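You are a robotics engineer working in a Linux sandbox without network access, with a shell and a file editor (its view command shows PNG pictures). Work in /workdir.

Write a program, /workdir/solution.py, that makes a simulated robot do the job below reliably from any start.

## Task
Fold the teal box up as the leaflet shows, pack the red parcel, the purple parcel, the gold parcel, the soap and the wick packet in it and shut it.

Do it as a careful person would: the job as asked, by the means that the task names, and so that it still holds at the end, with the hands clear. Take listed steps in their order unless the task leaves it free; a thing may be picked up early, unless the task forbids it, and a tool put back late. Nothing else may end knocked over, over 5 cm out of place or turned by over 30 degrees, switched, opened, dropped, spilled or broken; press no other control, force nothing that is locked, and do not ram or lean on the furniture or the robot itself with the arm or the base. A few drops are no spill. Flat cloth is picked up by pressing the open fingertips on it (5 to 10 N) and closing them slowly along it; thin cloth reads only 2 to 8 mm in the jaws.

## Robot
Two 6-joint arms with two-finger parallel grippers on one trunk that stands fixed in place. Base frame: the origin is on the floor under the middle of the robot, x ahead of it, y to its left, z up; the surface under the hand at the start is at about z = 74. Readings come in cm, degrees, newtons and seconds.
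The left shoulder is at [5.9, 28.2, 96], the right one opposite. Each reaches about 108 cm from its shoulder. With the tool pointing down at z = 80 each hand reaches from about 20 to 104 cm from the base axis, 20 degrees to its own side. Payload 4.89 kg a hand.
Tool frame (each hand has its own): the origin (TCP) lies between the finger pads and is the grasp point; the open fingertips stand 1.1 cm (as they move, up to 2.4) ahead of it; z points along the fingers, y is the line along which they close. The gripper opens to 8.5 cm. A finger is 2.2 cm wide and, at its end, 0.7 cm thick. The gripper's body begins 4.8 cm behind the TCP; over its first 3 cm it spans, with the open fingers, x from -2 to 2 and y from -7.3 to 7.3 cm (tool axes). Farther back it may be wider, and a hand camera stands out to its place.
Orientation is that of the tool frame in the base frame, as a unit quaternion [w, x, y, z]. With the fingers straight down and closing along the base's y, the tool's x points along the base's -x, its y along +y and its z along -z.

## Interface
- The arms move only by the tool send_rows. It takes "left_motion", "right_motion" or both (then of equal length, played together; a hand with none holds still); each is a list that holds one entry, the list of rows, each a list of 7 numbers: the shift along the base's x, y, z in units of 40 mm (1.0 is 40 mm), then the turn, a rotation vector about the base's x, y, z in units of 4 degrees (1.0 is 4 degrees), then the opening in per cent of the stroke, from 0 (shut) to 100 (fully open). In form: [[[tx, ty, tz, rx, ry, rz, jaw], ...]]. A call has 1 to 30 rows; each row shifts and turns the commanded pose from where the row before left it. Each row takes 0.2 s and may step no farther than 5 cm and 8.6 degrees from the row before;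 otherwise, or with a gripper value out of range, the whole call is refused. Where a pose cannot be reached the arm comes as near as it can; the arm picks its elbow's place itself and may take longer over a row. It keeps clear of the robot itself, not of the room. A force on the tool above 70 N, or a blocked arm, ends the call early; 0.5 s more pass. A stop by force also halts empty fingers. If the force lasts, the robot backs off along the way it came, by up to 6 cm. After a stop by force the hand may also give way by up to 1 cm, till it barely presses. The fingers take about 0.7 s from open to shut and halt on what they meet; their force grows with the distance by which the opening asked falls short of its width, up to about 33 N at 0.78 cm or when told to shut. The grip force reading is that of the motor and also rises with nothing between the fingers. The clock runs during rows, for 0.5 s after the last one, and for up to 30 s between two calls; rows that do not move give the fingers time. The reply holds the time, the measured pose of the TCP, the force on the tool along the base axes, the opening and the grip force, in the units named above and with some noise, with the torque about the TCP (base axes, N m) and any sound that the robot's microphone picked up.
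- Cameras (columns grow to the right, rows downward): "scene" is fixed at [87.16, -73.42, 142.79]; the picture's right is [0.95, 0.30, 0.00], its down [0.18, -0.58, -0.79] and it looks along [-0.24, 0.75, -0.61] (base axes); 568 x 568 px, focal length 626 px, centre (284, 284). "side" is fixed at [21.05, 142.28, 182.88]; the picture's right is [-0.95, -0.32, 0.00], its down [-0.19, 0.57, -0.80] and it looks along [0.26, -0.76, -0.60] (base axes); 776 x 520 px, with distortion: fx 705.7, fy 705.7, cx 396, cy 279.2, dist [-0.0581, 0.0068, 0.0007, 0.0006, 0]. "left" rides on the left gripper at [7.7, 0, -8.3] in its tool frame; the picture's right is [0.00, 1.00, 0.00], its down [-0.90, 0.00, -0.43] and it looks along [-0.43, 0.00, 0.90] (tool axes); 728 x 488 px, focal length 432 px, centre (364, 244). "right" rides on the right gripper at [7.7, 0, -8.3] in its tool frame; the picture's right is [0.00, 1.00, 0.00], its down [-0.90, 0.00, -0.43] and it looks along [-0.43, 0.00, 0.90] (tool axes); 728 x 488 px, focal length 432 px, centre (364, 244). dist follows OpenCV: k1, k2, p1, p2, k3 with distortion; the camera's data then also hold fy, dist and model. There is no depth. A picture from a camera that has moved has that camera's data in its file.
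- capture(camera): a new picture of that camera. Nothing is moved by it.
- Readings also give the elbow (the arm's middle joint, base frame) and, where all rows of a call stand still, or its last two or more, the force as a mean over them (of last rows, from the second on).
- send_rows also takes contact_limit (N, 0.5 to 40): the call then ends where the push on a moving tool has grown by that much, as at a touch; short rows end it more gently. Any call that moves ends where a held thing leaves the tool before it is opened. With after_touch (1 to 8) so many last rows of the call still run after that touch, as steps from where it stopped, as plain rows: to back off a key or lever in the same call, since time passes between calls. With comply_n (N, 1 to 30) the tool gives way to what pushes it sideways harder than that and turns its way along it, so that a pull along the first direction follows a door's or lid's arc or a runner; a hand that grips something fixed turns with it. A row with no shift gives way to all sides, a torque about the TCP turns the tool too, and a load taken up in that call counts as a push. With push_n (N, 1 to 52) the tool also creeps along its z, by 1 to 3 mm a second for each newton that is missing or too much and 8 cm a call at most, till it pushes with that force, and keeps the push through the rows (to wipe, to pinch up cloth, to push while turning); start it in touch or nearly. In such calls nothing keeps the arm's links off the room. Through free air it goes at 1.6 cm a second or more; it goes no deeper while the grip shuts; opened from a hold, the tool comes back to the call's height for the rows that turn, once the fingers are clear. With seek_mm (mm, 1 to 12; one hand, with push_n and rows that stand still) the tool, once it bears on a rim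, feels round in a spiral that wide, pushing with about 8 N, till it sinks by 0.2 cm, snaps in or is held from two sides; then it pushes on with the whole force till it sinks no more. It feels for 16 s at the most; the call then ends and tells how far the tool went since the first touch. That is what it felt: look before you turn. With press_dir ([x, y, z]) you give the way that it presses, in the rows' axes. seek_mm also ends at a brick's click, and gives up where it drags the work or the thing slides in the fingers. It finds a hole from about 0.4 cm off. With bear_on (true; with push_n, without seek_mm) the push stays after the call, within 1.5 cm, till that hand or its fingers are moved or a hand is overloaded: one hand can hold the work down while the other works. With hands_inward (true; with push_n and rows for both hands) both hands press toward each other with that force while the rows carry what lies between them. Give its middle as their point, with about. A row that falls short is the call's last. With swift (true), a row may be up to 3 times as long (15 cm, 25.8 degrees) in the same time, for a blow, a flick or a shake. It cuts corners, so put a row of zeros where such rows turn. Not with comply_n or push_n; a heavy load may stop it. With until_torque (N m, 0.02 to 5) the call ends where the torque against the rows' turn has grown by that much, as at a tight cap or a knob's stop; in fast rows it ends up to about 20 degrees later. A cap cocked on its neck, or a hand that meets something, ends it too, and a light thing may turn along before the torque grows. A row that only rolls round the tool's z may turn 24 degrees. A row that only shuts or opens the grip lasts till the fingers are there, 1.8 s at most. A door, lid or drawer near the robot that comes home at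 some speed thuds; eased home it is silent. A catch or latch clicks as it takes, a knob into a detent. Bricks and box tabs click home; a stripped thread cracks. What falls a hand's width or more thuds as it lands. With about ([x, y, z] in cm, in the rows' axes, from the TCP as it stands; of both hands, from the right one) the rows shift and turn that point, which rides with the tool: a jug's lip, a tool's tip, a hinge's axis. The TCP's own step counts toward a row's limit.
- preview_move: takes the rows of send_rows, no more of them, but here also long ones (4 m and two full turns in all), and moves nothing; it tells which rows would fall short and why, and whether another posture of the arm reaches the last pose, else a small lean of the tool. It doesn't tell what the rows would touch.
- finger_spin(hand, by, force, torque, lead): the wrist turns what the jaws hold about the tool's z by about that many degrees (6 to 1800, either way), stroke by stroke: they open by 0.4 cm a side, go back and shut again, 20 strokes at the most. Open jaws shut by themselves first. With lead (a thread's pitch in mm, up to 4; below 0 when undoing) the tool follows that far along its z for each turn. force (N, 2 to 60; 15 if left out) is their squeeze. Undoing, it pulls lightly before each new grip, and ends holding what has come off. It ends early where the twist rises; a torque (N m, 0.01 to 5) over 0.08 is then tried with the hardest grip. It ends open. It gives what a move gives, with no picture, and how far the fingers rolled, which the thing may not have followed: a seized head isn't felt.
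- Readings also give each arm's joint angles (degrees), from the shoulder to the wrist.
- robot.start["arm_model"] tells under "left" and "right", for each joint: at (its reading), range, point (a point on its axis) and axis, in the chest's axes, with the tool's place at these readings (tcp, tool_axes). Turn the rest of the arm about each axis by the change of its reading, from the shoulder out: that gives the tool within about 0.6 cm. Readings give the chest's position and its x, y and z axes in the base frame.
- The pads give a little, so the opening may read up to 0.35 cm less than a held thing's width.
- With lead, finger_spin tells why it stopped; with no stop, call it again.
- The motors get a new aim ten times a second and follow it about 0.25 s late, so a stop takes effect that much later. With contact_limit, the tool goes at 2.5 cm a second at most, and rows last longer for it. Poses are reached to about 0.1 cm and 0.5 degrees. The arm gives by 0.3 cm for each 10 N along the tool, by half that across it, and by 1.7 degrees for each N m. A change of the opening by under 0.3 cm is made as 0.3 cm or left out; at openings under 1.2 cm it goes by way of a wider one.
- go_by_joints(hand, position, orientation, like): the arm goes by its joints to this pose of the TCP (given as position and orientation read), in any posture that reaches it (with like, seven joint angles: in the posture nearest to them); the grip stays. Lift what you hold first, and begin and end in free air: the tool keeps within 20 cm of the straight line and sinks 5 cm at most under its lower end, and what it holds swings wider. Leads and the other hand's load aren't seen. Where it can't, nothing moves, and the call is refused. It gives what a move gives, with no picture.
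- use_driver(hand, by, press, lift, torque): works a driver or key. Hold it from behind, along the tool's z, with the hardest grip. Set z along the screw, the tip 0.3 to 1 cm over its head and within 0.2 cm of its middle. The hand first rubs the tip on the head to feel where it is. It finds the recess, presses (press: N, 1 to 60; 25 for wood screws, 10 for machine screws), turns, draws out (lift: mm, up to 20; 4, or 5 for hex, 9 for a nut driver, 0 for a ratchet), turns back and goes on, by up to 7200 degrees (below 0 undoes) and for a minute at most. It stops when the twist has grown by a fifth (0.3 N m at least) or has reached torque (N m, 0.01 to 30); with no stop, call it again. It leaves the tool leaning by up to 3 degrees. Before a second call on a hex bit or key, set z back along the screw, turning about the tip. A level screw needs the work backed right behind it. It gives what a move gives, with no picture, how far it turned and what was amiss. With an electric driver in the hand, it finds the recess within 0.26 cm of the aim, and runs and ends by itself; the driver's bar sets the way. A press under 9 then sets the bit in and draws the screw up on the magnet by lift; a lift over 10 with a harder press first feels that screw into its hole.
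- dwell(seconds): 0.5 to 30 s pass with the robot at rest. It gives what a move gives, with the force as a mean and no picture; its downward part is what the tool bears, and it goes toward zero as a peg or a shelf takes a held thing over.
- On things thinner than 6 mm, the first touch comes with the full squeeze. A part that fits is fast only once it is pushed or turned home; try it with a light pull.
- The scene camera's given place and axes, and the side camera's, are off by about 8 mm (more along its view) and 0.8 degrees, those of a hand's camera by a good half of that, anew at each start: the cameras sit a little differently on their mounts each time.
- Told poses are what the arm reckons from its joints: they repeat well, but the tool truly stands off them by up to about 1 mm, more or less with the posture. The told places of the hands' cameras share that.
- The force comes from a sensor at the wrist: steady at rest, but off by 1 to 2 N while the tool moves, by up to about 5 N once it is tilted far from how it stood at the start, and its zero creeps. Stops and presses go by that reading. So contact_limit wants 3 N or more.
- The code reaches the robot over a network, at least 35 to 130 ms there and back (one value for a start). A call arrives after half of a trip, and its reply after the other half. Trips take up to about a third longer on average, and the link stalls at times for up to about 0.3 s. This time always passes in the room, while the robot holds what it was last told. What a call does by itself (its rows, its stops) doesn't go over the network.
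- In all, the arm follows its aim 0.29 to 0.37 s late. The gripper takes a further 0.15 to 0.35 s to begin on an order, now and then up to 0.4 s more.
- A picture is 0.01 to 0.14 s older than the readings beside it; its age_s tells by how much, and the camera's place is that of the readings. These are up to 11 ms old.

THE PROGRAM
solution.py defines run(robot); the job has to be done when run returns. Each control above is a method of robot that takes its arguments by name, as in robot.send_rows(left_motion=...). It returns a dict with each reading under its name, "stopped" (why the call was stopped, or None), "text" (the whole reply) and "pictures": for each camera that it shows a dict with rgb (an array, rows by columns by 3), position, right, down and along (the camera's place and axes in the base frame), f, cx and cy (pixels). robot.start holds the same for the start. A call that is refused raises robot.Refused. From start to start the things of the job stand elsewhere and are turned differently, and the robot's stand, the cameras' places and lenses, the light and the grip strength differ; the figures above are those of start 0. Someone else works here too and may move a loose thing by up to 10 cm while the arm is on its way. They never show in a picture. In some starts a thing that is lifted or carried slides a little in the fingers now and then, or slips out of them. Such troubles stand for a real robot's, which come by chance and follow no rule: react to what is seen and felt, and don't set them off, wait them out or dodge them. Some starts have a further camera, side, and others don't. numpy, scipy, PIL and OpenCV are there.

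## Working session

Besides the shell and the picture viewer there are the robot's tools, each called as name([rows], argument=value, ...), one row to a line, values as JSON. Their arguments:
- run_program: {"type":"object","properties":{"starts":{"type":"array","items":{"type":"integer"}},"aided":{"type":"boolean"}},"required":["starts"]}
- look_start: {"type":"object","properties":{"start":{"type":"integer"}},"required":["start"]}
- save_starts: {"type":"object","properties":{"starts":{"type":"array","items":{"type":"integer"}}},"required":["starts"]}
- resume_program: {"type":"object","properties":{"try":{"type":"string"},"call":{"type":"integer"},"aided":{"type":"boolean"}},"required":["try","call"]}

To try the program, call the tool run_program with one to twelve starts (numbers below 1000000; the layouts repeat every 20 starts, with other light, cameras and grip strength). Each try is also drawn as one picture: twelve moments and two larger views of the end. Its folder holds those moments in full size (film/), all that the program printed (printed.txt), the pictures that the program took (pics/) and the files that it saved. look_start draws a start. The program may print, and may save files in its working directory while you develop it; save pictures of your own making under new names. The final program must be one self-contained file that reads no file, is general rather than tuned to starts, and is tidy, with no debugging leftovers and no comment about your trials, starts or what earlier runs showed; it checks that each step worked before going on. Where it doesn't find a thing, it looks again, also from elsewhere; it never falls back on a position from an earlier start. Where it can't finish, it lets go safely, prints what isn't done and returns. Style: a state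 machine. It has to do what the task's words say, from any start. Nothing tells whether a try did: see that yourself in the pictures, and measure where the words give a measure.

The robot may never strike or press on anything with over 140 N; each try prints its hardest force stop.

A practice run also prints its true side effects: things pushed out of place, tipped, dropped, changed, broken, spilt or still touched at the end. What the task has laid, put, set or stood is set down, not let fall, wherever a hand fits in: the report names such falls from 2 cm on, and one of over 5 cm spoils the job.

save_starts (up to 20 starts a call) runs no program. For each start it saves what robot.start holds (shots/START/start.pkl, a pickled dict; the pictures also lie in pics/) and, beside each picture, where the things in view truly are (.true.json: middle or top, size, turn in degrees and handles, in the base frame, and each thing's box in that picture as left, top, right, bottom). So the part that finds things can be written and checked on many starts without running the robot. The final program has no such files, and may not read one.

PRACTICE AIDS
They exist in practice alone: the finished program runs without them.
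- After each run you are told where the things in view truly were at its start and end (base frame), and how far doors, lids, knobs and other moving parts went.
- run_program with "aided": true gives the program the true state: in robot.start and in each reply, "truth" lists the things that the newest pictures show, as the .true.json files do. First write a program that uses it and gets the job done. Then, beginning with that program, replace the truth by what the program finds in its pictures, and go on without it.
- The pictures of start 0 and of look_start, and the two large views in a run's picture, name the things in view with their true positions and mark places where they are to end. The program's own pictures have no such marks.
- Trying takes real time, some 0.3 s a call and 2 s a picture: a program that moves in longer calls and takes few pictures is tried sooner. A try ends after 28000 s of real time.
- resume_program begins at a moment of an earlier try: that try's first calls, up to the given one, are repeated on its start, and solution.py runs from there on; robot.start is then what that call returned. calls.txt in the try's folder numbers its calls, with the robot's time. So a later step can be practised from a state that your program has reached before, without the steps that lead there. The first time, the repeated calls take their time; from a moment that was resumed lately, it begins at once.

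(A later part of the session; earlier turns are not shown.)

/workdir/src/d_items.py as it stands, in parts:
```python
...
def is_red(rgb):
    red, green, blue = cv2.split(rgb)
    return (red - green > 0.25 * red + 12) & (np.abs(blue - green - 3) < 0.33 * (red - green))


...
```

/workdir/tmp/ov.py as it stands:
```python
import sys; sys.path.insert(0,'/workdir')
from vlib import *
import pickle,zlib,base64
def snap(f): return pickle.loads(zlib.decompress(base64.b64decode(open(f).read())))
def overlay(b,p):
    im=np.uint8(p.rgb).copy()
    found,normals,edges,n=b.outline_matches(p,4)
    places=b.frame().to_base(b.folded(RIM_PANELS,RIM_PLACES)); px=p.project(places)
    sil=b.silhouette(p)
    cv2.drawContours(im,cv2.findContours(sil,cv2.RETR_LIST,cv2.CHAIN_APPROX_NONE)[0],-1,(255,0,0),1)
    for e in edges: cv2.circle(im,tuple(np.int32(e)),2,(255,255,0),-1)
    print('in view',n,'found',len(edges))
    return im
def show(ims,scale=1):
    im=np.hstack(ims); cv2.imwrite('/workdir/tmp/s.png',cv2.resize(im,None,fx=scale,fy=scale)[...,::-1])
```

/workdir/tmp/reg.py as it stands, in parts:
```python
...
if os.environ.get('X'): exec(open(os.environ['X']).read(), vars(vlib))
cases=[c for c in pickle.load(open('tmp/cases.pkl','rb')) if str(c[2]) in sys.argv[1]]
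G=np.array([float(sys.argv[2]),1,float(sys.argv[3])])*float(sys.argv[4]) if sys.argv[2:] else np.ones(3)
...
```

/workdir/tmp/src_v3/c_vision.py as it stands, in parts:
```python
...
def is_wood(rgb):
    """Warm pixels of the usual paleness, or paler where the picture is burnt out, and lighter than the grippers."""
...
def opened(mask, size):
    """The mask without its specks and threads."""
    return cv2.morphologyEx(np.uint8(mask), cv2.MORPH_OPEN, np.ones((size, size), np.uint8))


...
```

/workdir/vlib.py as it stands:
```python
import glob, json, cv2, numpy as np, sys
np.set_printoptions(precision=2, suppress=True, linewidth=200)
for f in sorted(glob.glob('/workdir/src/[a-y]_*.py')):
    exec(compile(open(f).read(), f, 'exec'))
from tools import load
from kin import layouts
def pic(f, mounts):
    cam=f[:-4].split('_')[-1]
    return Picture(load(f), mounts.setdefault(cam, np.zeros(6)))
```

```bash
cd /workdir; cat src/a_base.py src/b_blank.py src/c_vision.py
```

```text
"""Fold the teal mailer box, pack five things in it and shut it.

Lengths are in cm, angles in degrees, forces in N.  Moves are written in the
box frame: its origin is on the table under the middle of the box floor, u runs
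along the front wall away from the robot, v runs toward the lid and z is up.
"""
import collections
import contextlib
import math
import re

import cv2
import numpy as np
from scipy.optimize import least_squares
from scipy.spatial.transform import Rotation

LEFT, RIGHT = HANDS = ('left', 'right')
X, Y, Z = np.eye(3)
TABLE = 74.0
TRIES = 4


class Trouble(Exception):
    """A step did not do what it should."""


class OutOfReach(Trouble):
    """An arm fell short of a pose."""


# --------------------------------------------------------------------- geometry

def vec(*parts):
    return np.array(parts, float)


def unit(v):
    return np.asarray(v, float) / np.linalg.norm(v)


def cos_sin(angle):
    return math.cos(math.radians(angle)), math.sin(math.radians(angle))


def rot(axis, angle):
    return Rotation.from_rotvec(unit(axis) * math.radians(angle)).as_matrix()


def wrap(angle, period=360):
    return (angle + period / 2) % period - period / 2


def down(yaw=0, tilt=0, toward=0):
    """Tool pointing down, rolled by yaw, its tip then swung toward a bearing."""
    bearing = vec(*cos_sin(toward), 0)
    return rot(np.cross(bearing, Z), tilt) @ rot(Z, yaw) @ np.diag([-1., 1., -1.])


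class Frame:
    """An upright frame, given by its origin and yaw in the base frame."""

    def __init__(self, origin, yaw):
        self.origin, self.yaw, self.axes = np.array(origin, float), yaw, rot(Z, yaw)

    def to_base(self, points):
        return self.origin + np.asarray(points, float) @ self.axes.T

    def from_base(self, points):
        return (np.asarray(points, float) - self.origin) @ self.axes


# ------------------------------------------------------------------ the gripper

STROKE = 8.5
TIP = vec(0, 0, 2.36)
SHUT_FINGERS = np.array([[x, y * half, z] for x in (-1.1, 1.1) for y in (-1, 1)
                         for half, z in ((0.7, 2.36), (1.5, 1.46))])


def tip_length(opening):
    """How far the fingertips stand ahead of the TCP."""
    return float(np.interp(opening, [0, 2, 4, 6, 8.5], [2.36, 2.33, 2.15, 1.85, 1.15]))


def fingertip(opening, side):
    """Corners of one open fingertip in the tool frame."""
    return np.array([[x, side * (opening / 2 + y), tip_length(opening)]
                     for x in (-1.1, 1.1) for y in (0, 0.7)])


def at(point, turn, offset=TIP, opening=0):
    """Waypoint that puts the tool point `offset` on `point`."""
    return np.asarray(point, float) - turn @ offset, turn, opening


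def touching(point, normal, turn, gap=0):
    """Waypoint that rests the shut fingers on a plane, centred on `point`."""
    depth = np.max(-((SHUT_FINGERS - TIP) @ turn.T) @ normal)
    return at(point + normal * (depth + gap), turn)


def shifted(waypoint, shift):
    return (waypoint[0] + np.asarray(shift, float), *waypoint[1:])


def between(start, waypoints, step, swing):
    """The waypoints, with as many others put in as keep each shift and turn within step and swing."""
    (position, turn, _), path = start, []
    for goal, goal_turn, opening in waypoints:
        shift, twist = goal - position, Rotation.from_matrix(goal_turn @ turn.T).as_rotvec()
        count = math.ceil(max(1, np.linalg.norm(shift) / step, np.degrees(np.linalg.norm(twist)) / swing))
        path += [(position + shift * share, Rotation.from_rotvec(twist * share).as_matrix() @ turn, opening)
                 for share in np.arange(1, count + 1) / count]
        position, turn = goal, goal_turn
    return path


# --------------------------------------------------------------------- the arms

SHOULDERS = {LEFT: vec(6, 42, 96), RIGHT: vec(6, -42, 96)}
WRIST, REACH = 26, 90


def overreach(hand, tips, turn):
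    """By how much the wrist would lie beyond the arm's easy reach (base frame)."""
    return np.linalg.norm(tips - WRIST * turn[:, 2] - SHOULDERS[hand], axis=-1) - REACH


def cramp(hand, tips, turn):
    """By how much the forearm's end would come nearer to the shoulder than the elbow can fold (base frame)."""
    x, y, z = (tips - WRIST * turn[:, 2] - SHOULDERS[hand]).T
    bearing = np.arctan2(y, x) + np.sign(SHOULDERS[hand][1]) * np.arcsin(13.4 / np.hypot(x, y).clip(13.4))
    cos, sin = np.cos(bearing), np.sin(bearing)
    pitch = np.arctan2(turn[0, 2] * cos + turn[1, 2] * sin, -turn[2, 2])
    return 20 - np.hypot(x * cos + y * sin - 10 * np.cos(pitch), z - 10 * np.sin(pitch))


class Arms:
    """Turns waypoints (position, turn, opening) in the box frame into rows."""

    GIVE = 0.034

    def __init__(self, robot):
        self.robot, self.reading = robot, robot.start
        self.frame = Frame((0, 0, 0), 0)
        self.aims, self.openings, self.clicks = {}, {}, 0
        for hand in HANDS:
            self.settle(hand)
            width = min(STROKE, self.reading[hand + '_grip_width'])
            self.openings[hand] = width if width > 0.3 else 0

    def measured(self, hand):
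        w, x, y, z = self.reading[hand + '_orientation']
        return (np.array(self.reading[hand + '_position'], float),
                Rotation.from_quat([x, y, z, w]).as_matrix())

    def settle(self, hand):
        """Take the measured pose as the one that the next rows start from."""
        self.aims[hand] = self.measured(hand)

    def position(self, hand):
        return self.frame.from_base(self.measured(hand)[0])

    def tip(self, hand):
        position, turn = self.measured(hand)
        return self.frame.from_base(position + turn @ TIP)

    def grips(self, hand):
        return self.openings[hand] > 3 and self.reading[hand + '_grip_force'] > 1

    def aim(self, hand, shift=(0, 0, 0)):
        position, turn = self.aims[hand]
        return self.frame.from_base(position) + shift, self.frame.axes.T @ turn, self.openings[hand]

    def force(self, hand):
        force = self.reading.get(hand + '_mean force') or self.reading[hand + '_force']
        return self.frame.axes.T @ np.array(force, float)

    def leaning(self, hand, waypoint, pivot=TIP):
        """The waypoint, leant about a tool point toward or away from the shoulder as far as the arm needs."""
        position, turn, opening = waypoint
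        point = position + turn @ pivot
        axis = np.cross(point - self.frame.from_base(SHOULDERS[hand]), Z)
        for strain, lean in ((overreach, 1), (cramp, -1)):
            for _ in range(40):
                if strain(hand, self.frame.to_base(position + turn @ TIP), self.frame.axes @ turn) < 0:
                    break
                position, turn, _ = at(point, rot(axis, lean) @ turn, pivot)
        return position, turn, opening

    def poses(self, hand, path, step, swing):
        path = [self.leaning(hand, waypoint) for waypoint in between(self.aim(hand), path, step, swing)]
        return between(self.aim(hand), path, 4.9, 8.5)

    def rows(self, hand, poses):
        rows = []
        for position, turn, opening in poses:
            position, turn = self.frame.to_base(position), self.frame.axes @ turn
            last_position, last_turn = self.aims[hand]
            twist = Rotation.from_matrix(turn @ last_turn.T).as_rotvec(degrees=True)
            jaw = np.clip(100 * opening / STROKE, 0, 100)
            rows.append([float(value) for value in (*(position - last_position) / 4, *twist / 4, jaw)])
            self.aims[hand], self.openings[hand] = (position, turn), opening
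        return rows

    def go(self, paths, step=4.5, swing=8.0, wait=0.0, carrying=False, **options):
        """Play the paths {hand: waypoints} together; tell whether a touch or a slip ended them."""
        poses = {hand: self.poses(hand, path, step, swing) for hand, path in paths.items()}
        count = max(map(len, poses.values())) + round(wait / 0.2)
        poses = {hand: path + path[-1:] * (count - len(path)) for hand, path in poses.items()}
        done = 0
        while done < count:
            motions = {hand + '_motion': [self.rows(hand, path[done:done + 30])] for hand, path in poses.items()}
            self.reading = self.robot.send_rows(**motions, **options)
            stop, text = self.reading['stopped'], self.reading['text']
            self.clicks += sum(line.count('click') for line in text.split('\n') if line.startswith('heard'))
            if stop or 'out of reach' in text or 'push_n' in options:
                for hand in paths:
                    self.settle(hand)
            if not stop:
                if 'out of reach' in text:
                    raise OutOfReach('a pose is out of reach')
                done += 30
            elif 'held thing' in stop and not carrying:
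                row = re.search(r'row (\d+)', stop)
                done += max(1, int(row.group(1)) - 1) if row else 30
            elif 'held thing' in stop or 'as was asked' in stop:
                return True
            else:
                raise Trouble(stop)
        return False

    def move(self, hand, *waypoints, **options):
        return self.go({hand: waypoints}, **options)

    def travel(self, paths, **options):
        """Move through free air and come to rest."""
        stopped = self.go(paths, wait=0.4, **options)
        for hand in paths:
            self.settle(hand)
        return stopped


# -------------------------------------------------------------------- the blank

CARD = 0.28
SIDES = {'far': 1, 'near': -1}


class Panel:
    """A stiff part of the blank, as it lies flat: it leaves its hinge along `out`."""

    def __init__(self, parent, out, hinge, outline):
        self.parent, self.outline = parent, np.array(outline, float)
        self.out = vec(*out, 0)
        self.hinge = self.out * hinge + Z * CARD / 2
        self.length = max(self.outline @ out) - hinge

    def point(self, along, radius):
        """A point of the outer face: its u or v along the hinge, and its distance from the hinge."""
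        return self.hinge * (1, 1, 0) + self.out * radius + np.abs(np.cross(self.out, Z)) * along


def both_halves(half):
    return half + [(-u, v) for u, v in reversed(half)]


def blank_panels():
    panels = {
        'floor': Panel(None, (0, 1), 0, both_halves([(12.2, -10.15), (12.2, 10.16)])),
        'front': Panel('floor', (0, -1), 10.15, both_halves([(12.3, -10.15), (12.3, -15.05)])),
        'top': Panel('front', (0, -1), 15.05, both_halves([(11.9, -15.05), (11.9, -15.76)])),
        'inner': Panel('top', (0, -1), 15.76, both_halves(
            [(11.9, -15.76), (11.6, -20.47), (8.5, -20.47), (8.3, -20.82), (5.3, -20.82), (5.1, -20.47)])),
        'back': Panel('floor', (0, 1), 10.16, both_halves([(12.15, 10.16), (12.15, 15.04)])),
        'lid': Panel('back', (0, 1), 15.04, both_halves([(11.84, 15.04), (11.84, 34.3)])),
        'flap': Panel('lid', (0, 1), 34.3, both_halves([(11.3, 34.3), (10.2, 38.42)])),
    }
    for name, sign in SIDES.items():
        def half(*outline):
            return [(sign * u, v) for u, v in outline]
        side = name + ' side'
        panels[side] = Panel('floor', (sign, 0), 12.2,
                             half((12.2, -9.75), (17.05, -9.75), (17.05, 9.75), (12.2, 9.75)))
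        panels[name + ' front ear'] = Panel(side, (0, -1), 9.75, half(
            (12.45, -9.75), (16.9, -9.75), (16.9, -14.1), (15.85, -15.85), (12.45, -15.85)))
        panels[name + ' back ear'] = Panel(side, (0, 1), 9.75, half(
            (12.45, 9.75), (16.9, 9.75), (16.9, 13.7), (15.9, 15.45), (12.45, 15.45)))
        panels[name + ' wing'] = Panel('lid', (sign, 0), 11.84, half(
            (11.84, 15.7), (13.0, 15.95), (14.0, 16.9), (15.0, 18.3), (15.9, 20.2), (15.9, 32.05), (11.84, 33.65)))
    return panels


PANELS = blank_panels()


def panel_poses(folds):
    """Turn and shift of each panel for the fold angles {panel: angle}."""
    poses = {None: (np.eye(3), np.zeros(3))}
    for name, panel in PANELS.items():
        turn, shift = poses[panel.parent]
        if folds.get(name):
            fold = rot(np.cross(panel.out, Z), folds[name])
            turn, shift = turn @ fold, shift + turn @ (panel.hinge - fold @ panel.hinge)
        poses[name] = turn, shift
    return poses


# ----------------------------------------------------------------------- seeing

def is_teal(rgb):
    red, green, blue = cv2.split(rgb)
    return (red < 0.7 * green) & (blue > 0.8 * green) & (blue < 1.22 * green) & (green - red > 12)


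def warm_tones(rgb):
    """Yellow to white pixels, how pale each is, and how pale the wood is."""
    red, green, blue = cv2.split(rgb)
    warm = (green > 0.5 * red) & (green < 1.05 * red) & (blue < 0.95 * green) & (red > 35)
    paleness = blue / (red + 1)
    return warm, paleness, np.median(paleness[warm]) if warm.any() else 0.7


def is_wood(rgb):
    """Warm pixels of the usual paleness, or paler where the picture is burnt out, and lighter than the grippers."""
    warm, paleness, wood = warm_tones(rgb)
    red = rgb[..., 0]
    palest = wood + (1 - wood) * np.where(red > 248, 0.75, 0.5)
    light = red > 0.36 * np.percentile(red[warm], 80) if warm.any() else False
    return warm & light & (paleness > 0.65 * wood) & (paleness < palest)


class Picture:
    """A picture and its camera; `mount` is the shift and turn by which the camera's told place is off."""

    def __init__(self, data, mount):
        self.rgb = cv2.GaussianBlur(np.asarray(data['rgb'], np.float32), (0, 0), 0.8)
        self.position = np.array(data['position'], float)
        self.axes = np.array([data['right'], data['down'], data['along']], float)
        self.focal, self.centre, self.mount = data['f'], vec(data['cx'], data['cy']) - 0.5, mount
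        self.size = self.rgb.shape[:2]
        self.teal, self.wood = is_teal(self.rgb), is_wood(self.rgb)
        self.votes = np.where(self.teal, 1, np.where(self.wood, -1, -0.2)).astype(np.float32)

    def pose(self):
        turn = Rotation.from_rotvec(self.mount[3:], degrees=True).as_matrix()
        return self.position + self.mount[:3] @ self.axes, turn.T @ self.axes

    def project(self, points):
        position, axes = self.pose()
        local = (points - position) @ axes.T
        return self.centre + self.focal * local[..., :2] / np.maximum(local[..., 2:], 1)

    def on_level(self, pixels, height):
        """Where the rays through the pixels reach that height."""
        position, axes = self.pose()
        flat = (np.asarray(pixels, float) - self.centre) / self.focal
        rays = flat @ axes[:2] + axes[2]
        return position + rays * (height - position[2]) / np.minimum(rays[..., 2:], -0.05)

    def shows(self, pixels, margin):
        return np.all((pixels >= margin) & (pixels < vec(*self.size[::-1]) - margin), axis=-1)


def opened(mask, size):
    """The mask without its specks and threads."""
    return cv2.morphologyEx(np.uint8(mask), cv2.MORPH_OPEN, np.ones((size, size), np.uint8))


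def sample(image, pixels):
    """The image's values at a table of pixels; zero outside it."""
    pixels = np.asarray(pixels, np.float32)
    return cv2.remap(np.asarray(image, np.float32), pixels[..., 0], pixels[..., 1], cv2.INTER_LINEAR)


def rim_points(spacing=0.5):
    """Pairs of points, low and high, along the rims of all panels: panel, place, and the way the rim runs."""
    points = []
    for name, panel in PANELS.items():
        for start, end in zip(panel.outline, np.roll(panel.outline, -1, axis=0)):
            count = int(np.linalg.norm(end - start) / spacing)
            points += [(name, [*(start + (end - start) * (k + 0.5) / count), height], [*unit(end - start), 0])
                       for k in range(count) for height in (0, CARD)]
    return map(np.array, zip(*points))


def is_cut(name, place):
    """Whether a rim point lies on a cut edge, which is brown, rather than on a crease."""
    return all(cv2.pointPolygonTest(np.float32(panel.outline), tuple(place[:2]), True) < -0.02
               for other, panel in PANELS.items() if other != name)


def face_points(spacing=2.3):
    """Points spread evenly over all panels: panel and place."""
    points = [(name, (u, v, CARD)) for name, panel in PANELS.items()
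              for u in np.arange(-7, 8) * spacing for v in np.arange(-20, 39, spacing)
              if cv2.pointPolygonTest(np.float32(panel.outline), (u, v), False) > 0]
    return map(np.array, zip(*points))


RIM_PANELS, RIM_PLACES, RIM_WAYS = rim_points()
RIM_CUT = np.array(list(map(is_cut, RIM_PANELS, RIM_PLACES)))
RIM_TWINS = np.arange(len(RIM_PANELS)) ^ 1
FACE_PANELS, FACE_PLACES = face_points()


class Box:
    """Where the box stands and how far its panels are folded."""

    def __init__(self, x, y):
        self.values = {'x': x, 'y': y, 'yaw': 0.0, **dict.fromkeys(PANELS, 0.0)}

    def frame(self):
        return Frame((self.values['x'], self.values['y'], TABLE), self.values['yaw'])

    def folded(self, names, points):
        """Box-frame places of points that are given on the flat blank."""
        folded = np.zeros_like(points)
        for name, (turn, shift) in panel_poses(self.values).items():
            folded[names == name] = points[names == name] @ turn.T + shift
        return folded

    def surface(self):
        """Box-frame points all over the box."""
        return np.vstack([self.folded(RIM_PANELS, RIM_PLACES)[::6], self.folded(FACE_PANELS, FACE_PLACES)])

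    def corners(self, heights=(0, CARD / 2, CARD)):
        """Base-frame corners of every panel, layer by layer."""
        frame, poses = self.frame(), panel_poses(self.values)
        return [frame.to_base(np.insert(panel.outline, 2, height, axis=1) @ poses[name][0].T + poses[name][1])
                for name, panel in PANELS.items() for height in heights]

    def silhouette(self, picture):
        mask = np.zeros(picture.size, np.uint8)
        for corners in self.corners():
            cv2.fillPoly(mask, [np.int32(np.round(picture.project(corners) * 8))], 1, shift=3)
        return cv2.morphologyEx(mask, cv2.MORPH_CLOSE, np.ones((3, 3), np.uint8))

    def search(self, pictures, span, swing):
        """Shift and turn the box, by up to span and swing, to where it covers the most teal."""
        faces = self.folded(FACE_PANELS, FACE_PLACES)
        for span, step, swing, turn in ((span, 2, swing, 6), (3, 0.6, 6, 1.5)):
            steps = np.arange(-span, span + 0.1, step)
            origins = self.frame().origin + np.array([(x, y, 0) for x in steps for y in steps])
            options = []
            for yaw in self.values['yaw'] + np.arange(-swing, swing + 0.1, turn):
                points = origins[:, None] + faces @ rot(Z, yaw).T
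                scores = sum(sample(picture.votes, picture.project(points)).sum(axis=1) for picture in pictures)
                options.append((scores.max(), *origins[scores.argmax()][:2], yaw))
            self.values.update(zip(('x', 'y', 'yaw'), max(options)[1:]))

    def scan(self, pictures, name):
        """Set one fold to the angle at which the box covers the most teal; if in doubt, leave it."""
        def score(angle):
            self.values[name] = angle
            cover = sum(np.sum(self.silhouette(picture) * picture.votes) for picture in pictures)
            return cover - 6 * abs(angle - expected)

        expected = self.values[name]
        self.values[name] = max([expected, *range(0, 121, 5)], key=score)

    def ear_angle(self, picture, name):
        """How far an ear is turned in, from the line that its cut edge draws across the teal; 0 if there is none."""
        start, end = PANELS[name].outline[1:3]
        edge = np.insert(np.linspace(start, end, 16)[4:], 2, CARD / 2, axis=1)

        def contrast(angle):
            turn, shift = panel_poses({**self.values, name: angle})[name]
            lines = (edge + Z * vec(-0.4, 0, 0.4)[:, None, None]) @ turn.T + shift
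            before, on, after = sample(picture.teal, picture.project(self.frame().to_base(lines))).mean(axis=1)
            return min(before, after) - on

        angles = np.arange(50, 126)
        contrasts = np.array(list(map(contrast, angles)))
        return angles[contrasts > 0.8 * contrasts.max()].mean() if contrasts.max() > 0.35 else 0

    def outline_matches(self, picture, reach):
        """Rim points on the silhouette, their normals, the teal edges along these, and how many are in view."""
        frame = self.frame()
        places = frame.to_base(self.folded(RIM_PANELS, RIM_PLACES))
        pixels = picture.project(places)
        ways = picture.project(frame.to_base(self.folded(RIM_PANELS, RIM_PLACES + 0.1 * RIM_WAYS))) - pixels
        normals = ways[:, ::-1] * (1, -1) / (np.linalg.norm(ways, axis=1, keepdims=True) + 1e-9)

        def along(image, offsets):
            return sample(image, pixels[:, None] + normals[:, None] * offsets[..., None])

        silhouette = self.silhouette(picture)
        normals *= np.where(np.diff(along(silhouette, vec(-3, 3))) > 0, -1, 1)
        cover = along(silhouette, vec(-6, -3, 2.5, 5, 8))
        outermost = np.sum((pixels - pixels[RIM_TWINS]) * normals, axis=1) >= 0
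        averted = np.sum((places - places[RIM_TWINS]) * (picture.position - places), axis=1) < 0
        teal_rim = np.where(RIM_CUT & averted, RIM_TWINS, RIM_TWINS ^ 1)
        pixels = pixels[teal_rim]
        hidden = along(picture.teal | picture.wood, vec(-6, -4)).max(axis=1) < 0.5
        in_view = (np.all(cover[:, :2] > 0.9, axis=1) & np.all(cover[:, 2:] < 0.1, axis=1)
                   & outermost & ~hidden & picture.shows(pixels, 8))

        offsets = np.arange(-reach - 4, reach + 5.0)
        runs = np.lib.stride_tricks.sliding_window_view(along(picture.teal, offsets) > 0.5, 8, axis=1)
        ends = np.where(runs[..., :4].all(axis=2) & ~runs[..., 4:].any(axis=2), offsets[3:-4] + 0.5, np.inf)
        nearest = ends[np.arange(len(ends)), np.abs(ends).argmin(axis=1)]
        found = in_view & np.isfinite(nearest)
        nearest = np.where(found, nearest, 0)

        colours = along(picture.rgb, nearest[:, None] + np.arange(-4, 5.0))
        contrast = colours[:, :1] - colours[:, -1:]
        inside = np.sum((colours - colours[:, -1:]) * contrast, axis=2) / (np.sum(contrast ** 2, axis=2) + 1e-6)
        edges = pixels + normals * (nearest + np.clip(inside, 0, 1).sum(axis=1) - 4.5)[:, None]
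        return teal_rim[found], normals[found], edges[found], in_view.sum()

    def fit(self, pictures, folds=(), mounts=()):
        """Move box, folds and mounts till the outline lies on the teal edges; give the share of it that does."""
        def misses(state):
            self.values.update(zip(names, state))
            for mount, part in zip(mounts, state[len(names):].reshape(-1, 6)):
                mount[:] = part
            places = self.frame().to_base(self.folded(RIM_PANELS, RIM_PLACES))
            return np.concatenate([np.sum((picture.project(places[found]) - edges) * normals, axis=1)
                                   for picture, (found, normals, edges, _) in zip(pictures, matches)])

        folds = [name for name in PANELS if name in folds or abs(self.values[name]) > 5]
        names = ['x', 'y', 'yaw', *folds]
        state = np.concatenate([[self.values[name] for name in names], *mounts])
        expected = np.concatenate([state[:len(names)], np.zeros(6 * len(mounts))])
        stiffness = 1 / vec(0.6, 0.6, 1.5, *[5] * len(folds), *[0.5] * 6 * len(mounts)) ** 2
        for reach in (24, 14, 8, 5, 4):
            matches = [self.outline_matches(picture, reach) for picture in pictures]
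            for _ in range(3):
                miss = misses(state)
                slopes = np.array([misses(state + nudge) - miss for nudge in 0.01 * np.eye(len(state))]) / 0.01
                weighted = slopes * 0.2 / (1 + (4 * miss / reach) ** 2) ** 2
                state = state - np.linalg.solve(weighted @ slopes.T + np.diag(stiffness),
                                                weighted @ miss + stiffness * (state - expected))
            miss = misses(state)
        return np.sum(np.abs(miss) < 2.5) / max(60, sum(match[3] for match in matches))
```

```bash
cd /workdir; cat src/e_room.py src/f_paths.py src/g_hands.py; cat build.sh; cat dev.py
```

```text
# ------------------------------------------------------------ room on the table

class Room:
    """A plan of the table: where it is, and what stands on it besides the things of the job."""

    CORNER, CELL, SHAPE = vec(10, -110), 0.5, (440, 260)

    def __init__(self, pictures, box, items):
        rows, columns = np.indices(self.SHAPE)
        points = np.dstack([*(self.CORNER[:, None, None] + self.CELL * np.array([columns, rows])),
                            np.full(self.SHAPE, TABLE)])
        wood = np.any([sample(picture.wood, picture.project(points)) > 0.9 for picture in pictures], axis=0)
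        own = self.drawn(box.corners() + [item.footprint() for item in items])
        free = wood | (self.distances(own) < 1.6)
        _, parts = cv2.connectedComponents(opened(free, 7))
        column, row = np.int32(self.cells(box.frame().origin))
        bare = opened(wood & (parts == parts[row, column]), 3)
        table = cv2.fillConvexPoly(np.zeros(self.SHAPE, np.uint8), cv2.convexHull(cv2.findNonZero(bare)), 1)
        self.inland = self.distances(table == 0)
        beyond = points[..., 0] > box.values['x'] + 10
        self.fixtures = opened(((self.inland > 4) | beyond) & ~free, 3) > 0

    def cells(self, points):
        return (points[..., :2] - self.CORNER) / self.CELL

    def drawn(self, outlines):
        mask = np.zeros(self.SHAPE, np.uint8)
        for outline in outlines:
            cv2.fillPoly(mask, [np.int32(np.round(self.cells(outline)))], 1)
        return mask > 0

    def distances(self, mask):
        return cv2.distanceTransform(np.uint8(~mask), cv2.DIST_L2, 5) * self.CELL

    def best_shift(self, box, items, stages, least_gain):
        """The shift of the box (base frame) that best gives the stages, the first above all, their reach and room."""
        frame, steps = box.frame(), np.arange(-12, 12.1, 1)
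        shifts = np.array([(x, y, 0) for x in steps for y in steps])
        clearance = self.distances(self.fixtures | self.drawn([item.footprint() for item in items]))

        def least(plan, points, share=1.0):
            return sample(plan, self.cells(frame.to_base(points) + share * shifts[:, None])).min(axis=1)

        cost = 0.1 * np.linalg.norm(shifts, axis=1) + least_gain * shifts.any(axis=1)
        for share in (0.25, 0.5, 0.75, 1.0):
            cost += 2 * np.maximum(0, 1.5 - least(clearance, box.surface(), share))
        for stage, weight in zip(stages, (1, 0.3)):
            for hand, spot, turn in stage['reach']:
                pose = hand, frame.to_base(spot) + shifts, frame.axes @ turn
                cost += weight * (np.maximum(0, overreach(*pose)) + 0.5 * np.maximum(0, cramp(*pose) + 3))
            for lines, plan in ((stage['room'], clearance), (stage['late room'], self.distances(self.fixtures))):
                for start, end in lines:
                    lack = np.maximum(0, 3 - least(plan, np.linspace((*start, 0), (*end, 0), 12)))
                    cost += weight * 0.7 * (lack + lack ** 3)
            cost += weight * np.maximum(0, 4 - least(self.inland, np.array([(*spot, 0) for spot in stage['support']])))
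        return shifts[cost.argmin()]


# ------------------------------------------------------ where the fingers touch

FRONT_HINGE = -10.15
LID_LENGTH = 24.25
FRONT_LENGTH = 10.3
STRADDLE, STRADDLING, SHUTTING = 4.2, down(0, 25, -90), down(-90, 25, -90)


def on_panel(name, along, radius, folds, turn, gap=0):
    """Shut fingers on the outer face of a panel."""
    fold, shift = panel_poses(folds)[name]
    return touching(fold @ PANELS[name].point(along, radius) + shift, -fold[:, 2], turn, gap)


def edge_at(hinge, out, length, angle):
    """The lower corner of the free edge of a panel that is raised by that angle."""
    c, s = cos_sin(angle)
    return hinge + out * (length * c + CARD / 2 * s) + Z * (length * s + CARD / 2 * (1 - c))


def behind_edge(hinge, out, length, angle, turn, gap=0):
    """Shut, upright fingers with their side against a raised panel's edge."""
    edge = edge_at(hinge, out, length, angle)
    return at(edge + out * (1.1 + gap) - Z * min(1.4, edge[2] - 0.2), turn)


def on_ear(side, end, angle):
    """Shut fingers on the outer face of an ear; they rise as it folds, to keep its side wall upright."""
    c, s = cos_sin(angle)
    along, outward = vec(-side * s, end * c, 0), vec(side * c, end * s, 0)
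    spot = vec(side * 12.25, end * 9.75, np.interp(angle, [15, 100], [0.9, 2.4])) + along * 4.2
    return at(spot + outward * (1.1 * abs(c) + 1.4 * abs(s) + CARD / 2), down())


def on_inner_wall(u, slope, radius, turn, gap=0):
    """Shut fingers on the inner wall, which leaves the top of the upright front wall at that slope."""
    c, s = cos_sin(slope)
    hinge = vec(u, FRONT_HINGE + np.interp(slope, [-90, 0, 90], [0.7, 0.5, 0]),
                np.interp(slope, [-90, 0, 90], [5.04, 5.2, 5.5]))
    return touching(hinge + vec(0, c, s) * radius, vec(0, -s, c), turn, CARD / 2 + gap)


def lid_folds(back, lid, wing=0):
    return {'back': back, 'lid': lid, 'near wing': wing}


def on_lid(u, lid, gap=0):
    return on_panel('lid', u, 14, lid_folds(90, lid), SHUTTING, gap)


def straddle_turn(lid):
    """Tool turn that sets one open finger on the half-shut lid and the other beside its far edge."""
    fold, _ = panel_poses(lid_folds(90, lid))['lid']
    along, fingers = fold[:, 1], STRADDLING[:, 2]
    closing = 3.5 * X + 1.5 * fold[:, 2]
    closing = unit(closing - along * (closing @ fingers) / (along @ fingers))
    return np.column_stack([np.cross(closing, fingers), closing, fingers])


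def straddling(back, lid, radius, u, turn, gap=0):
    """Open fingers astride the lid's far edge: one on its outer face, the other's inner side at u."""
    fold, shift = panel_poses(lid_folds(back, lid))['lid']
    hinge, along, outward = fold @ PANELS['lid'].point(0, 0) + shift, fold[:, 1], -fold[:, 2]
    upper, outer = (fingertip(STRADDLE, side * np.sign(turn[0, 1])) @ turn.T for side in (-1, 1))
    position = (hinge + outward * (gap - (upper @ outward).min()) + X * (u - outer[:, 0].min())
                + along * (radius - (upper @ along).mean()))
    return position, turn, STRADDLE


# ------------------------------------------------------------- what the hands do

CAMERA = vec(7.7, 0, -8.3)
DOWNWARD = [0, 0, -1]
GRIP_DEPTH = 1.7
OTHER = {LEFT: RIGHT, RIGHT: LEFT}


def raised(waypoint, surface, least=8.5):
    """The waypoint, with the fingertips lifted to the least height and clear of the surface points."""
    tip = waypoint[0] + waypoint[1] @ TIP
    aside = np.linalg.norm(surface[:, :2] - tip[:2], axis=1)
    height = max(least, tip[2], np.max(surface[:, 2] + 3.4 - 2 * np.maximum(0, aside - 9)))
    return shifted(waypoint, Z * (height - tip[2]))


class Hands:
    """The moves that the steps are made of."""

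    def __init__(self, robot):
        self.robot, self.arms = robot, Arms(robot)
        self.mounts = {hand: np.zeros(6) for hand in HANDS}
        self.box, self.items = Box(68, 0), packing_list()
        self.holding = dict.fromkeys(HANDS)

    def picture(self, hand):
        return Picture(self.robot.capture(camera=hand)['pictures'][hand], self.mounts[hand])

    def view(self, hand, camera, turn):
        """Waypoint with the camera at that place, or as near it as can see the same."""
        return self.arms.leaning(hand, at(camera, turn, CAMERA), CAMERA + Z * camera[2])

    def hover(self, hand, point, turn, distance, opening):
        return self.arms.leaning(hand, at(point, turn, Z * distance, opening), Z * distance)

    def route(self, hand, *goals, least=8.5):
        """Waypoints that rise, pass round the other hand and by the goals, and come down to the last one."""
        start, held = self.arms.aim(hand), self.holding[OTHER[hand]]
        middle, (_, turn, opening) = (start[0] + goals[0][0]) / 2, goals[0]
        if held is not None and start[0][0] * goals[0][0][0] < -25:
            middle[:2] = 0, held[1] + (17 if hand == LEFT else -14)
            goals = (middle, turn, opening), *goals
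        elif start[1][:, 0] @ turn[:, 0] < -0.4:
            goals = (middle, down(), opening), *goals
        surface = np.vstack([self.box.surface(), *(self.arms.frame.from_base(item.footprint()) + Z * item.size[2]
                                                   for item in self.items if item.place is not None)])
        return [raised(waypoint, surface, least) for waypoint in (start, *between(start, goals, 4, 7))] + [goals[-1]]

    def fly(self, goals):
        for hand in goals:
            self.release(hand)
        self.arms.travel({hand: self.route(hand, goal) for hand, goal in goals.items()})

    def land(self, hand, goal, guard=4.0):
        """Fly to the goal, feeling for anything in the way over the last part; give the force read in free air."""
        self.fly({hand: shifted(goal, Z * guard)})
        free = self.arms.force(hand)
        if self.arms.move(hand, goal, contact_limit=6):
            raise Trouble('the %s hand met something on its way down' % hand)
        return free

    def park(self, *hands):
        spots = {LEFT: vec(-6, 46, 26), RIGHT: vec(-6, -30, 20)}
        self.fly({hand: at(spots[hand], down()) for hand in hands})

    def press(self, hand, spot, turn, force, guard=4.0, **options):
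        """Set the shut fingers on a spot and press straight down."""
        free = self.land(hand, touching(spot, Z, turn, 0.5), guard)
        self.arms.move(hand, self.arms.aim(hand), wait=1.2, push_n=force, press_dir=DOWNWARD, **options)
        self.holding[hand] = spot
        return self.arms.force(hand) - free

    def hold(self, hand, spot, turn, force=30, guard=4.0):
        """Keep the box down on the table with one hand."""
        push = self.press(hand, spot, turn, force, guard, bear_on=True)
        self.arms.move(hand, self.arms.aim(hand, Arms.GIVE * push * (1, 1, 0)),
                       wait=0.8, push_n=force, press_dir=DOWNWARD, bear_on=True)
        if abs(self.arms.position(hand)[2] - touching(spot, Z, turn)[0][2]) > 0.6:
            raise Trouble('the %s hand does not rest on the box' % hand)

    def holds(self, hand, spot):
        return self.holding[hand] is not None and np.allclose(self.holding[hand], spot)

    def check_holds(self):
        for hand, spot in self.holding.items():
            if spot is not None and np.linalg.norm(self.arms.tip(hand) - spot) > 3:
                raise Trouble('the box has moved under the %s hand' % hand)

    def drag(self, hand, spot, turn, shift, force):
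        """Slide a thing over the table under the fingertips, which creep over it by a fifth of the way."""
        self.press(hand, spot, turn, force)
        self.arms.move(hand, self.arms.aim(hand, 1.2 * shift), step=0.5, push_n=force, press_dir=DOWNWARD)
        self.release(hand)

    def release(self, hand):
        if self.holding[hand] is not None:
            self.holding[hand] = None
            self.arms.travel({hand: [self.arms.aim(hand, Z * 3)]}, step=1.5)

    def pick_up_edge(self, hand, hinge, out, length, turn, along, rise, push):
        """Get a finger under the edge of a flat panel.

        One open finger pushes on the edge and lifts it by friction while the hand rolls, so that the
        other finger stays on the table and can slip under.  Gives that finger's turn, tool point and
        place on the hinge, and the panel's length as felt.
        """
        opening, bias, frame = 2.5, 4, self.arms.frame
        half = opening / 2 + 0.7
        roll = math.degrees(math.asin(rise / (2 * half)))
        if cramp(hand, frame.to_base(hinge + out * length), frame.axes @ rot(np.cross(along, Z), roll) @ turn) > -1:
            along = -along
        face, side = -1.1 * np.sign(turn[:, 0] @ out), np.sign(turn[:, 1] @ along)
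        lifter, prop = (vec(face, sign * side * half, tip_length(opening)) for sign in (1, -1))
        lifting = rot(np.cross(out, along), bias) @ turn

        def lifter_at(radius, height, share=0):
            return at(hinge + out * radius + along * half + Z * height,
                      rot(np.cross(along, Z), roll * share) @ lifting, lifter, opening)

        self.land(hand, lifter_at(length + 0.8, 0.7))
        if self.arms.move(hand, lifter_at(length + 0.8, -0.12), lifter_at(length - push, -0.12),
                          step=0.3, wait=0.4, contact_limit=35):
            raise Trouble('the %s hand is stuck at the edge of the card' % hand)
        felt = (self.arms.position(hand) + lifting @ lifter - hinge) @ out
        self.arms.move(hand, *(lifter_at(math.sqrt(felt ** 2 - (rise * share) ** 2) - push, rise * share, share)
                               for share in (0.25, 0.5, 0.75, 1)), step=0.3, wait=0.4)
        propping = rot(np.cross(along, Z), roll) @ rot(np.cross(out, along), -bias / 2) @ turn
        under = hinge + out * (math.sqrt(felt ** 2 - rise ** 2) - push) - along * half + Z * 0.05
        self.arms.move(hand, at(under, propping, prop, opening), step=0.3, swing=3, wait=0.4)
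        return (propping, prop, opening), hinge - along * half, felt

    def fold_short(self, hand, name, spot, turn, along, top, wait, radius, rise):
        """Raise a short panel from the table and bend it on to `top`, since it springs half way back."""
        panel, now = PANELS[name], self.box.values[name]
        hinge, out = panel.point(spot, 0), panel.out
        if now < 25:
            (propping, prop, opening), root, felt = self.pick_up_edge(
                hand, hinge, out, panel.length * cos_sin(now)[0], turn, along, rise, 0.4)
            felt /= cos_sin(now)[0]
            path = [at(edge_at(root, out, felt, angle) - Z * 0.9 - out * np.interp(angle, [30, 60], [0.4, 0]),
                       propping, prop, opening) for angle in (15, 20, 25, 30, 35, 40, 50)]
            now = 50
        else:
            now = min(now, 80)
            self.land(hand, behind_edge(hinge, out, panel.length, now, turn, 1.2))
            path = []
        path += [behind_edge(hinge, out, panel.length, angle, turn) for angle in range(30, 91, 10) if angle > now]
        path += [on_panel(name, spot, np.interp(angle, [90, 130], [panel.length - 1.2, radius]), {name: angle}, turn)
                 for angle in [*range(100, round(top), 10), top] if angle > 90]
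        self.arms.move(hand, *path, step=0.7, wait=wait)
        back = [on_panel(name, spot, radius + 0.5, {name: angle}, turn) for angle in (140, 120, 100) if angle < top]
        clear = behind_edge(hinge, out, panel.length, 70 if top > 120 else 35, turn)
        self.arms.travel({hand: [*back, clear, shifted(clear, Z * 4)]}, step=1.2)

    def raise_long(self, hand, hinge, out, length, now, turn, depth):
        """Raise the far edge of a long run of panels from where it is now to 50 degrees."""
        if now < 9:
            (turn, finger, opening), hinge, length = self.pick_up_edge(
                hand, hinge, out, length * cos_sin(now)[0], turn, X, 0.9, 0.3)
            length, first = length / cos_sin(now)[0], 0
        else:
            finger, opening, first = TIP - 1.1 * X * np.sign(turn[:, 0] @ out), 0, min(40, now - 4)
        path = []
        for angle in (4, 6, 8, 11, 14, 17, 20, 25, 30, 35, 40, 50):
            edge = edge_at(hinge, out, length - 0.1, angle) - out * np.interp(angle, [15, 30], [0.3, 0])
            lean = rot(np.cross(Z, out), 25 if first else np.interp(angle, [5, 17.5], [0, 25]))
            if angle >= first and edge[2] > depth + 0.2:
                path.append(at(edge, lean @ turn, finger - Z * depth, opening))
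        if first:
            self.land(hand, shifted(path[0], out * 2.5))
        self.arms.move(hand, *path, step=0.8)

    def fold_ear(self, hand, side, end, top):
        """Bend an ear in and on to `top`, since it springs back."""
        self.land(hand, on_ear(side, end, -55), guard=5)
        self.arms.move(hand, *(on_ear(side, end, angle) for angle in [*range(-40, top, 15), top]), step=1, wait=6.4)
        back = [on_ear(side, end, angle) for angle in (130, 110, 90, 70, 55)]
        self.arms.travel({hand: [*back, shifted(back[-1], Z * 4)]}, step=1.5)

    def set_down(self, hand, item, place, turn):
        """Carry the held item low to a place and lower it till it touches; tell whether it got all the way."""
        arms, tip = self.arms, Z * tip_length(item.grip)
        start, held, opening = arms.aim(hand)
        rest = place + Z * (item.size[2] - GRIP_DEPTH)
        drawn_in = vec(min(start[0], 12), *start[1:]), held, opening
        item.place = None
        path = self.route(hand, drawn_in, at(rest + Z * 5.5, turn, tip, opening), least=4)
        item.place = arms.frame.to_base(start * (1, 1, 0))
        if not arms.travel({hand: path}, carrying=True):
            arms.move(hand, at(rest - Z * 0.5, turn, tip, opening), contact_limit=4, carrying=True)
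        here = arms.position(hand) + turn @ tip
        item.place = arms.frame.to_base(here * (1, 1, 0))
        if not arms.grips(hand):
            raise Trouble('the %s has left the fingers' % item.name)
        return here[2] < rest[2] + 0.7

    def open_fingers(self, hand):
        """Let go of what rests on something, and rise clear of it."""
        self.arms.move(hand, (*self.arms.aim(hand)[:2], min(STROKE, self.arms.openings[hand] + 1.0)), wait=0.6)
        self.arms.travel({hand: [self.arms.aim(hand, Z * 5)]})
#!/bin/bash
# build.sh            -> final solution
# build.sh dev [opts] -> with practice logging; extra python from tmp/opts.py
cd /workdir
cat src/[a-z]_*.py > solution.py
if [ "$1" = dev ]; then cat dev.py tmp/opts.py >> solution.py; fi
python3 -m py_compile solution.py && wc -l solution.py


# ===== practice only
import pickle, base64, zlib, traceback
np.set_printoptions(precision=2, suppress=True, linewidth=200)
STOP_AT, SNAP, VERBOSE, TRACE, FIRST = None, None, False, (), None
TRUE_NAME = {'far side': 'right side', 'near side': 'left side', 'far wing': 'right lid wing', 'near wing': 'left lid wing',
             'flap': 'lid flap', 'lid': 'lid', 'back': 'back wall', 'front': 'front wall', 'top': 'wall top', 'inner': 'inner wall',
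             'far front ear': 'right front ear', 'near front ear': 'left front ear', 'far back ear': 'right back ear', 'near back ear': 'left back ear'}
class Proxy:
    def __init__(s, r):
        s.r, s.start, s.Refused, s.n, s.truth, s.t = r, r.start, r.Refused, 0, {}, 0
    def __getattr__(s, name):
        def call(**kw):
            s.n += 1
            out = getattr(s.r, name)(**kw)
            s.t = out.get('time_s', s.t)
            if 'truth' in out and name == 'capture': s.truth = {t['name']: t for t in out['truth']}
            if name != 'capture':
                extra = [l for l in out['text'].split('\n') if not l.startswith(('left_', 'right_', 'chest', 'time_s', 'stops so far', 'left joints', 'right joints'))]
                if out['stopped'] and 'held thing' not in out['stopped'] and 'as was asked' not in out['stopped'] or extra and not out['stopped']:
                    print(f'    #{s.n}', str(out['stopped'] or extra)[:170])
                if VERBOSE is True or VERBOSE and JOB.now in VERBOSE: print(f'      #{s.n}', *[f"{h[0]} {JOB.arms.frame.from_base(out[h+'_position'])} F{JOB.arms.frame.axes.T@np.array(out.get(h+'_mean force') or out[h+'_force'])} w{out[h+'_grip_width']}" for h in HANDS if h+'_motion' in kw])
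                if JOB.now == 'tuck_wing' and 'left_motion' in kw and 'right_motion' in kw: print(f"z{JOB.arms.force(LEFT)[2] * 0 + (JOB.arms.frame.axes.T@np.array(out.get('left_mean force') or out['left_force']))[2]:.0f}", end='')
                if JOB.now in TRACE:
                    s.n += 1; s.truth = {t['name']: t for t in s.r.capture(camera='scene')['truth']}; b = s.truth.get('teal box')
                    print(f'  #{s.n}', *[f"{h[0]}{np.round(JOB.arms.frame.from_base(out[h+'_position']),1)}F{np.round(JOB.arms.frame.axes.T@np.array(out.get(h+'_mean force') or out[h+'_force']),1)}" for h in HANDS if h+'_motion' in kw],
                          b and f"box{JOB.arms.frame.from_base(b['centre'])[:2].round(1)} {wrap(b['yaw']-JOB.arms.frame.yaw):.0f} t{b['tilt']}", true_folds(JOB, ('back', 'lid', 'near wing', 'far wing', 'flap')))
            return out
        return call
def true_folds(job, only=None):
    T = job.robot.truth
    sh = lambda n: ''.join(w[0] for w in n.split()[:-1]) + n.split()[-1]
    return ' '.join(f"{sh(n)}={T['teal box '+m]['now']:.0f}" for n, m in TRUE_NAME.items() if (n in only if only else abs(T.get('teal box '+m, {'now': 0})['now'] - 89.5) > 1.2) and 'teal box '+m in T and abs(T['teal box '+m]['now']) > 0.7)
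def logged(cls, name, show):
    plain = getattr(cls, name)
    def wrapper(self, *a, **k):
        out = plain(self, *a, **k)
        show(self, out, *a, **k)
        return out
    wrapper.__name__ = name
    setattr(cls, name, wrapper)
def show_look(job, out, hand, *folds, **k):
    b = job.robot.truth.get('teal box'); v = job.box.values
    if QUIET and b and Box.last > 0.72 and np.linalg.norm(job.arms.frame.from_base(b['centre'])[:2]) < 0.45: return folds and print(np.round(out).astype(int), end='')
    if not folds and Box.last > 0.85 and (not b or np.linalg.norm(job.arms.frame.from_base(b['centre'])[:2]) < 0.25): return
    err = f"err{job.arms.frame.from_base(b['centre'])[:2]} {wrap(b['yaw']-v['yaw']):.1f} t{b['tilt']}" if b else ''
    print(f"  look#{job.robot.n} {hand[0][0]} {v['x']:.1f} {v['y']:.1f} {v['yaw']:.1f} q{Box.last:.2f}", np.round(out) if folds else '', err, true_folds(job, folds))
def show_spot(job, out, item, pictures, misfit, level=0, **k):
    t = job.robot.truth.get(item.name)
    if out and not job.robot.truth: return
    if len(pictures) == 1 and (not out or not t or np.linalg.norm((t['centre']-item.place)[:2]) > 0.5): print(f"  spot#{job.robot.n} {item.name[:4]} {out}", job.arms.frame.from_base(item.place)[:2], round(wrap(item.yaw-job.arms.frame.yaw,180)), f"err{(t['centre']-item.place)[:2]} {wrap(t['yaw']-item.yaw,180):.0f} z{t['centre'][2]}" if t else '')
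logged(Job, 'look', show_look)
logged(Job, 'spot_item', show_spot)
logged(Box, 'fit', lambda s, out, *a, **k: setattr(Box, 'last', out) or (out > 0.6 or print(f'    fit {out:.2f}')))
logged(Job, 'drag', lambda s, out, hand, spot, turn, shift, f: print('  drag', hand, shift))
logged(Box, 'ear_angle', lambda s, out, *a: out and print(f'  ear {out:.0f}', end=''))
logged(Job, 'pick_up_edge', lambda s, out, hand, hinge, o, length, *a: abs(out[2]-length+0.08) > 0.2 and print(f'  edge {out[2]-length:.2f}'))
logged(Job, 'set_down', lambda s, out, hand, *a: print('g' if out else 'BLOCKED', s.arms.reading[hand+'_grip_force'], end=''))
logged(Job, 'raise_front_wall', lambda s, out: print('F', s.arms.force(RIGHT)[2].round(1), end=' '))
QUIET = True
KEEP = ('mounts', 'box', 'holding', 'items', 'waiting', 'room')
def run(robot):
    global JOB
    robot = Proxy(robot)
    job = JOB = Job(robot)
    state, failures = job.survey, collections.Counter()
    if SNAP:
        d = pickle.loads(zlib.decompress(base64.b64decode(SNAP)))
        job.box.values, job.mounts, job.holding, robot.n = d['box'], d['mounts'], d['holding'], d['n']
        for item, (place, yaw) in zip(job.items, d['items']): item.place, item.yaw = place, yaw
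        job.waiting = [i for i in job.items if i.name in d['waiting']]
        job.room = Room.__new__(Room); job.room.__dict__.update(d['room'])
        job.arms.frame = job.box.frame(); job.arms.aims, job.arms.openings, job.arms.clicks = d['aims'], d['openings'], d['clicks']
        state = getattr(job, d['state'])
        for h in HANDS:
            if job.holding[h] is None: job.arms.settle(h)
        if FIRST: state = FIRST(job)
    while state and state.__name__ != STOP_AT:
        job.now = state.__name__
        if state.__name__ != 'check_packing': print(f"<{''.join(w[:2] for w in state.__name__.split('_'))}{robot.n}>", end='')
        if job.room:
            d = dict(box=job.box.values, mounts=job.mounts, holding=job.holding, n=robot.n, items=[(i.place, i.yaw) for i in job.items], waiting=[i.name for i in job.waiting],
                     room=job.room.__dict__, aims=job.arms.aims, openings=job.arms.openings, clicks=job.arms.clicks, state=state.__name__)
            open(f'snap_{robot.n}.txt', 'w').write(base64.b64encode(zlib.compress(pickle.dumps(d))).decode())
        try:
            state = state()
        except (Trouble, robot.Refused) as trouble:
            print(f'!! #{robot.n}', trouble)
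            step = state, *job.waiting[:1]; failures[step] += 1
            robot.capture(camera='scene'); print('   ', true_folds(job))
            if failures[step] >= MAX_FAIL:
                print('Not done, from "%s" on: %s' % (state.__name__, trouble))
                break
            job.let_go(); state = job.way_back_in(state)
    robot.dwell(seconds=DWELL); robot.capture(camera='scene'); print(f'END t{robot.t:.0f}', true_folds(job))
MAX_FAIL, DWELL = 3, 30
```

```bash
cd /workdir; cat > tmp/x2.py <<'EOF'
def is_label(rgb):
    ground = cv2.morphologyEx(rgb, cv2.MORPH_CLOSE, np.ones((11, 11), np.uint8)) + 1
    red, green, blue = cv2.split(1 - rgb / ground)
    wood = is_wood(rgb)
    cast = np.median(rgb[wood] / rgb[wood][:, 1:2], axis=0) / (1.11, 1, 0.79) if wood.sum() > 2000 else 1
    even = ground / cast
    paleness = even.min(axis=2) / even.max(axis=2)
    reddish = (red > 0.3 * green) & (green - red > 0.025) & (np.abs(blue - green) < 0.03 + 0.2 * green)
    faint = reddish & (green > 0.08) & (paleness > 0.78) & (ground[..., 1] > 70)
    strong = is_red(np.float32(rgb / cast)) & (green > 0.25) & (paleness > 0.55)
    patches = cv2.dilate(opened(is_red(rgb), 11), np.ones((61, 61), np.uint8)) > 0
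    return (faint | strong) & ~patches
_pl = packing_list
def packing_list():
    L = _pl()
    import os
    k = int(os.environ.get('K', 5))
    for it in L[:4]:
        it.colour = (lambda f: lambda rgb: opened(f(rgb), k) > 0)(it.colour)
    L[4].colour = is_label
    return L
EOF
sed -i 's/^cases=\[c for/packing_list=vlib.packing_list\ncases=[c for/' tmp/reg.py; head -8 tmp/reg.py
nproc
(K=5 X=tmp/x2.py python3 tmp/reg.py 01234; echo; K=5 X=tmp/x2.py python3 tmp/reg.py 01234 1.06 0.94 1) 2>&1
```

```text
"""reg.py ITEMS [gr gb bright]: item sightings on stored cases, under a further colour cast"""
import sys; sys.path.insert(0,'/workdir/tmp')
from ov import *
from multiprocessing import Pool
import os
import vlib
if os.environ.get('X'): exec(open(os.environ['X']).read(), vars(vlib))
packing_list=vlib.packing_list
2
red  | survey n31 miss0 p90 0.06 wrong0 bad9.00 | far n26 miss0 p90 0.05 wrong0 bad9.00 | near n26 miss0 p90 0.06 wrong0 bad9.00 | slot n26 miss0 p90 0.06 wrong0 bad9.00
purp | survey n31 miss0 p90 0.11 wrong0 bad9.00 | far n24 miss1 p90 0.05 wrong1 bad0.10 | near n24 miss1 p90 0.09 wrong1 bad0.10 | slot n24 miss0 p90 0.06 wrong0 bad9.00
gold | survey n31 miss0 p90 0.13 wrong0 bad0.67 | far n26 miss4 p90 4.77 wrong0 bad0.80 | near n26 miss0 p90 0.06 wrong0 bad9.00 | slot n26 miss1 p90 0.08 wrong0 bad9.00
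soap | survey n31 miss0 p90 0.05 wrong0 bad0.22 | far n26 miss3 p90 0.32 wrong1 bad0.03 | near n26 miss1 p90 0.04 wrong1 bad0.03 | slot n26 miss0 p90 0.09 wrong0 bad9.00
wick | survey n31 miss1 p90 0.09 wrong0 bad0.44 | far n23 miss0 p90 0.11 wrong0 bad9.00 | near n23 miss0 p90 0.05 wrong0 bad9.00 | slot n24 miss0 p90 0.13 wrong0 bad9.00

red  | survey n31 miss0 p90 0.07 wrong0 bad9.00 | far n26 miss0 p90 0.05 wrong0 bad9.00 | near n26 miss0 p90 0.06 wrong0 bad1.02 | slot n26 miss0 p90 0.06 wrong0 bad9.00
purp | survey n31 miss0 p90 0.17 wrong0 bad9.00 | far n24 miss1 p90 0.05 wrong1 bad0.10 | near n24 miss1 p90 0.09 wrong1 bad0.10 | slot n24 miss0 p90 0.06 wrong0 bad9.00
gold | survey n31 miss0 p90 0.11 wrong0 bad0.63 | far n26 miss4 p90 4.77 wrong0 bad0.80 | near n26 miss0 p90 0.06 wrong0 bad9.00 | slot n26 miss2 p90 0.08 wrong0 bad9.00
soap | survey n31 miss0 p90 0.05 wrong0 bad0.22 | far n26 miss3 p90 0.33 wrong1 bad0.03 | near n26 miss1 p90 0.04 wrong1 bad0.03 | slot n26 miss0 p90 0.08 wrong0 bad9.00
wick | survey n31 miss0 p90 0.07 wrong0 bad0.47 | far n23 miss0 p90 0.10 wrong0 bad9.00 | near n23 miss0 p90 0.05 wrong0 bad9.00 | slot n24 miss1 p90 0.17 wrong0 bad9.00
```

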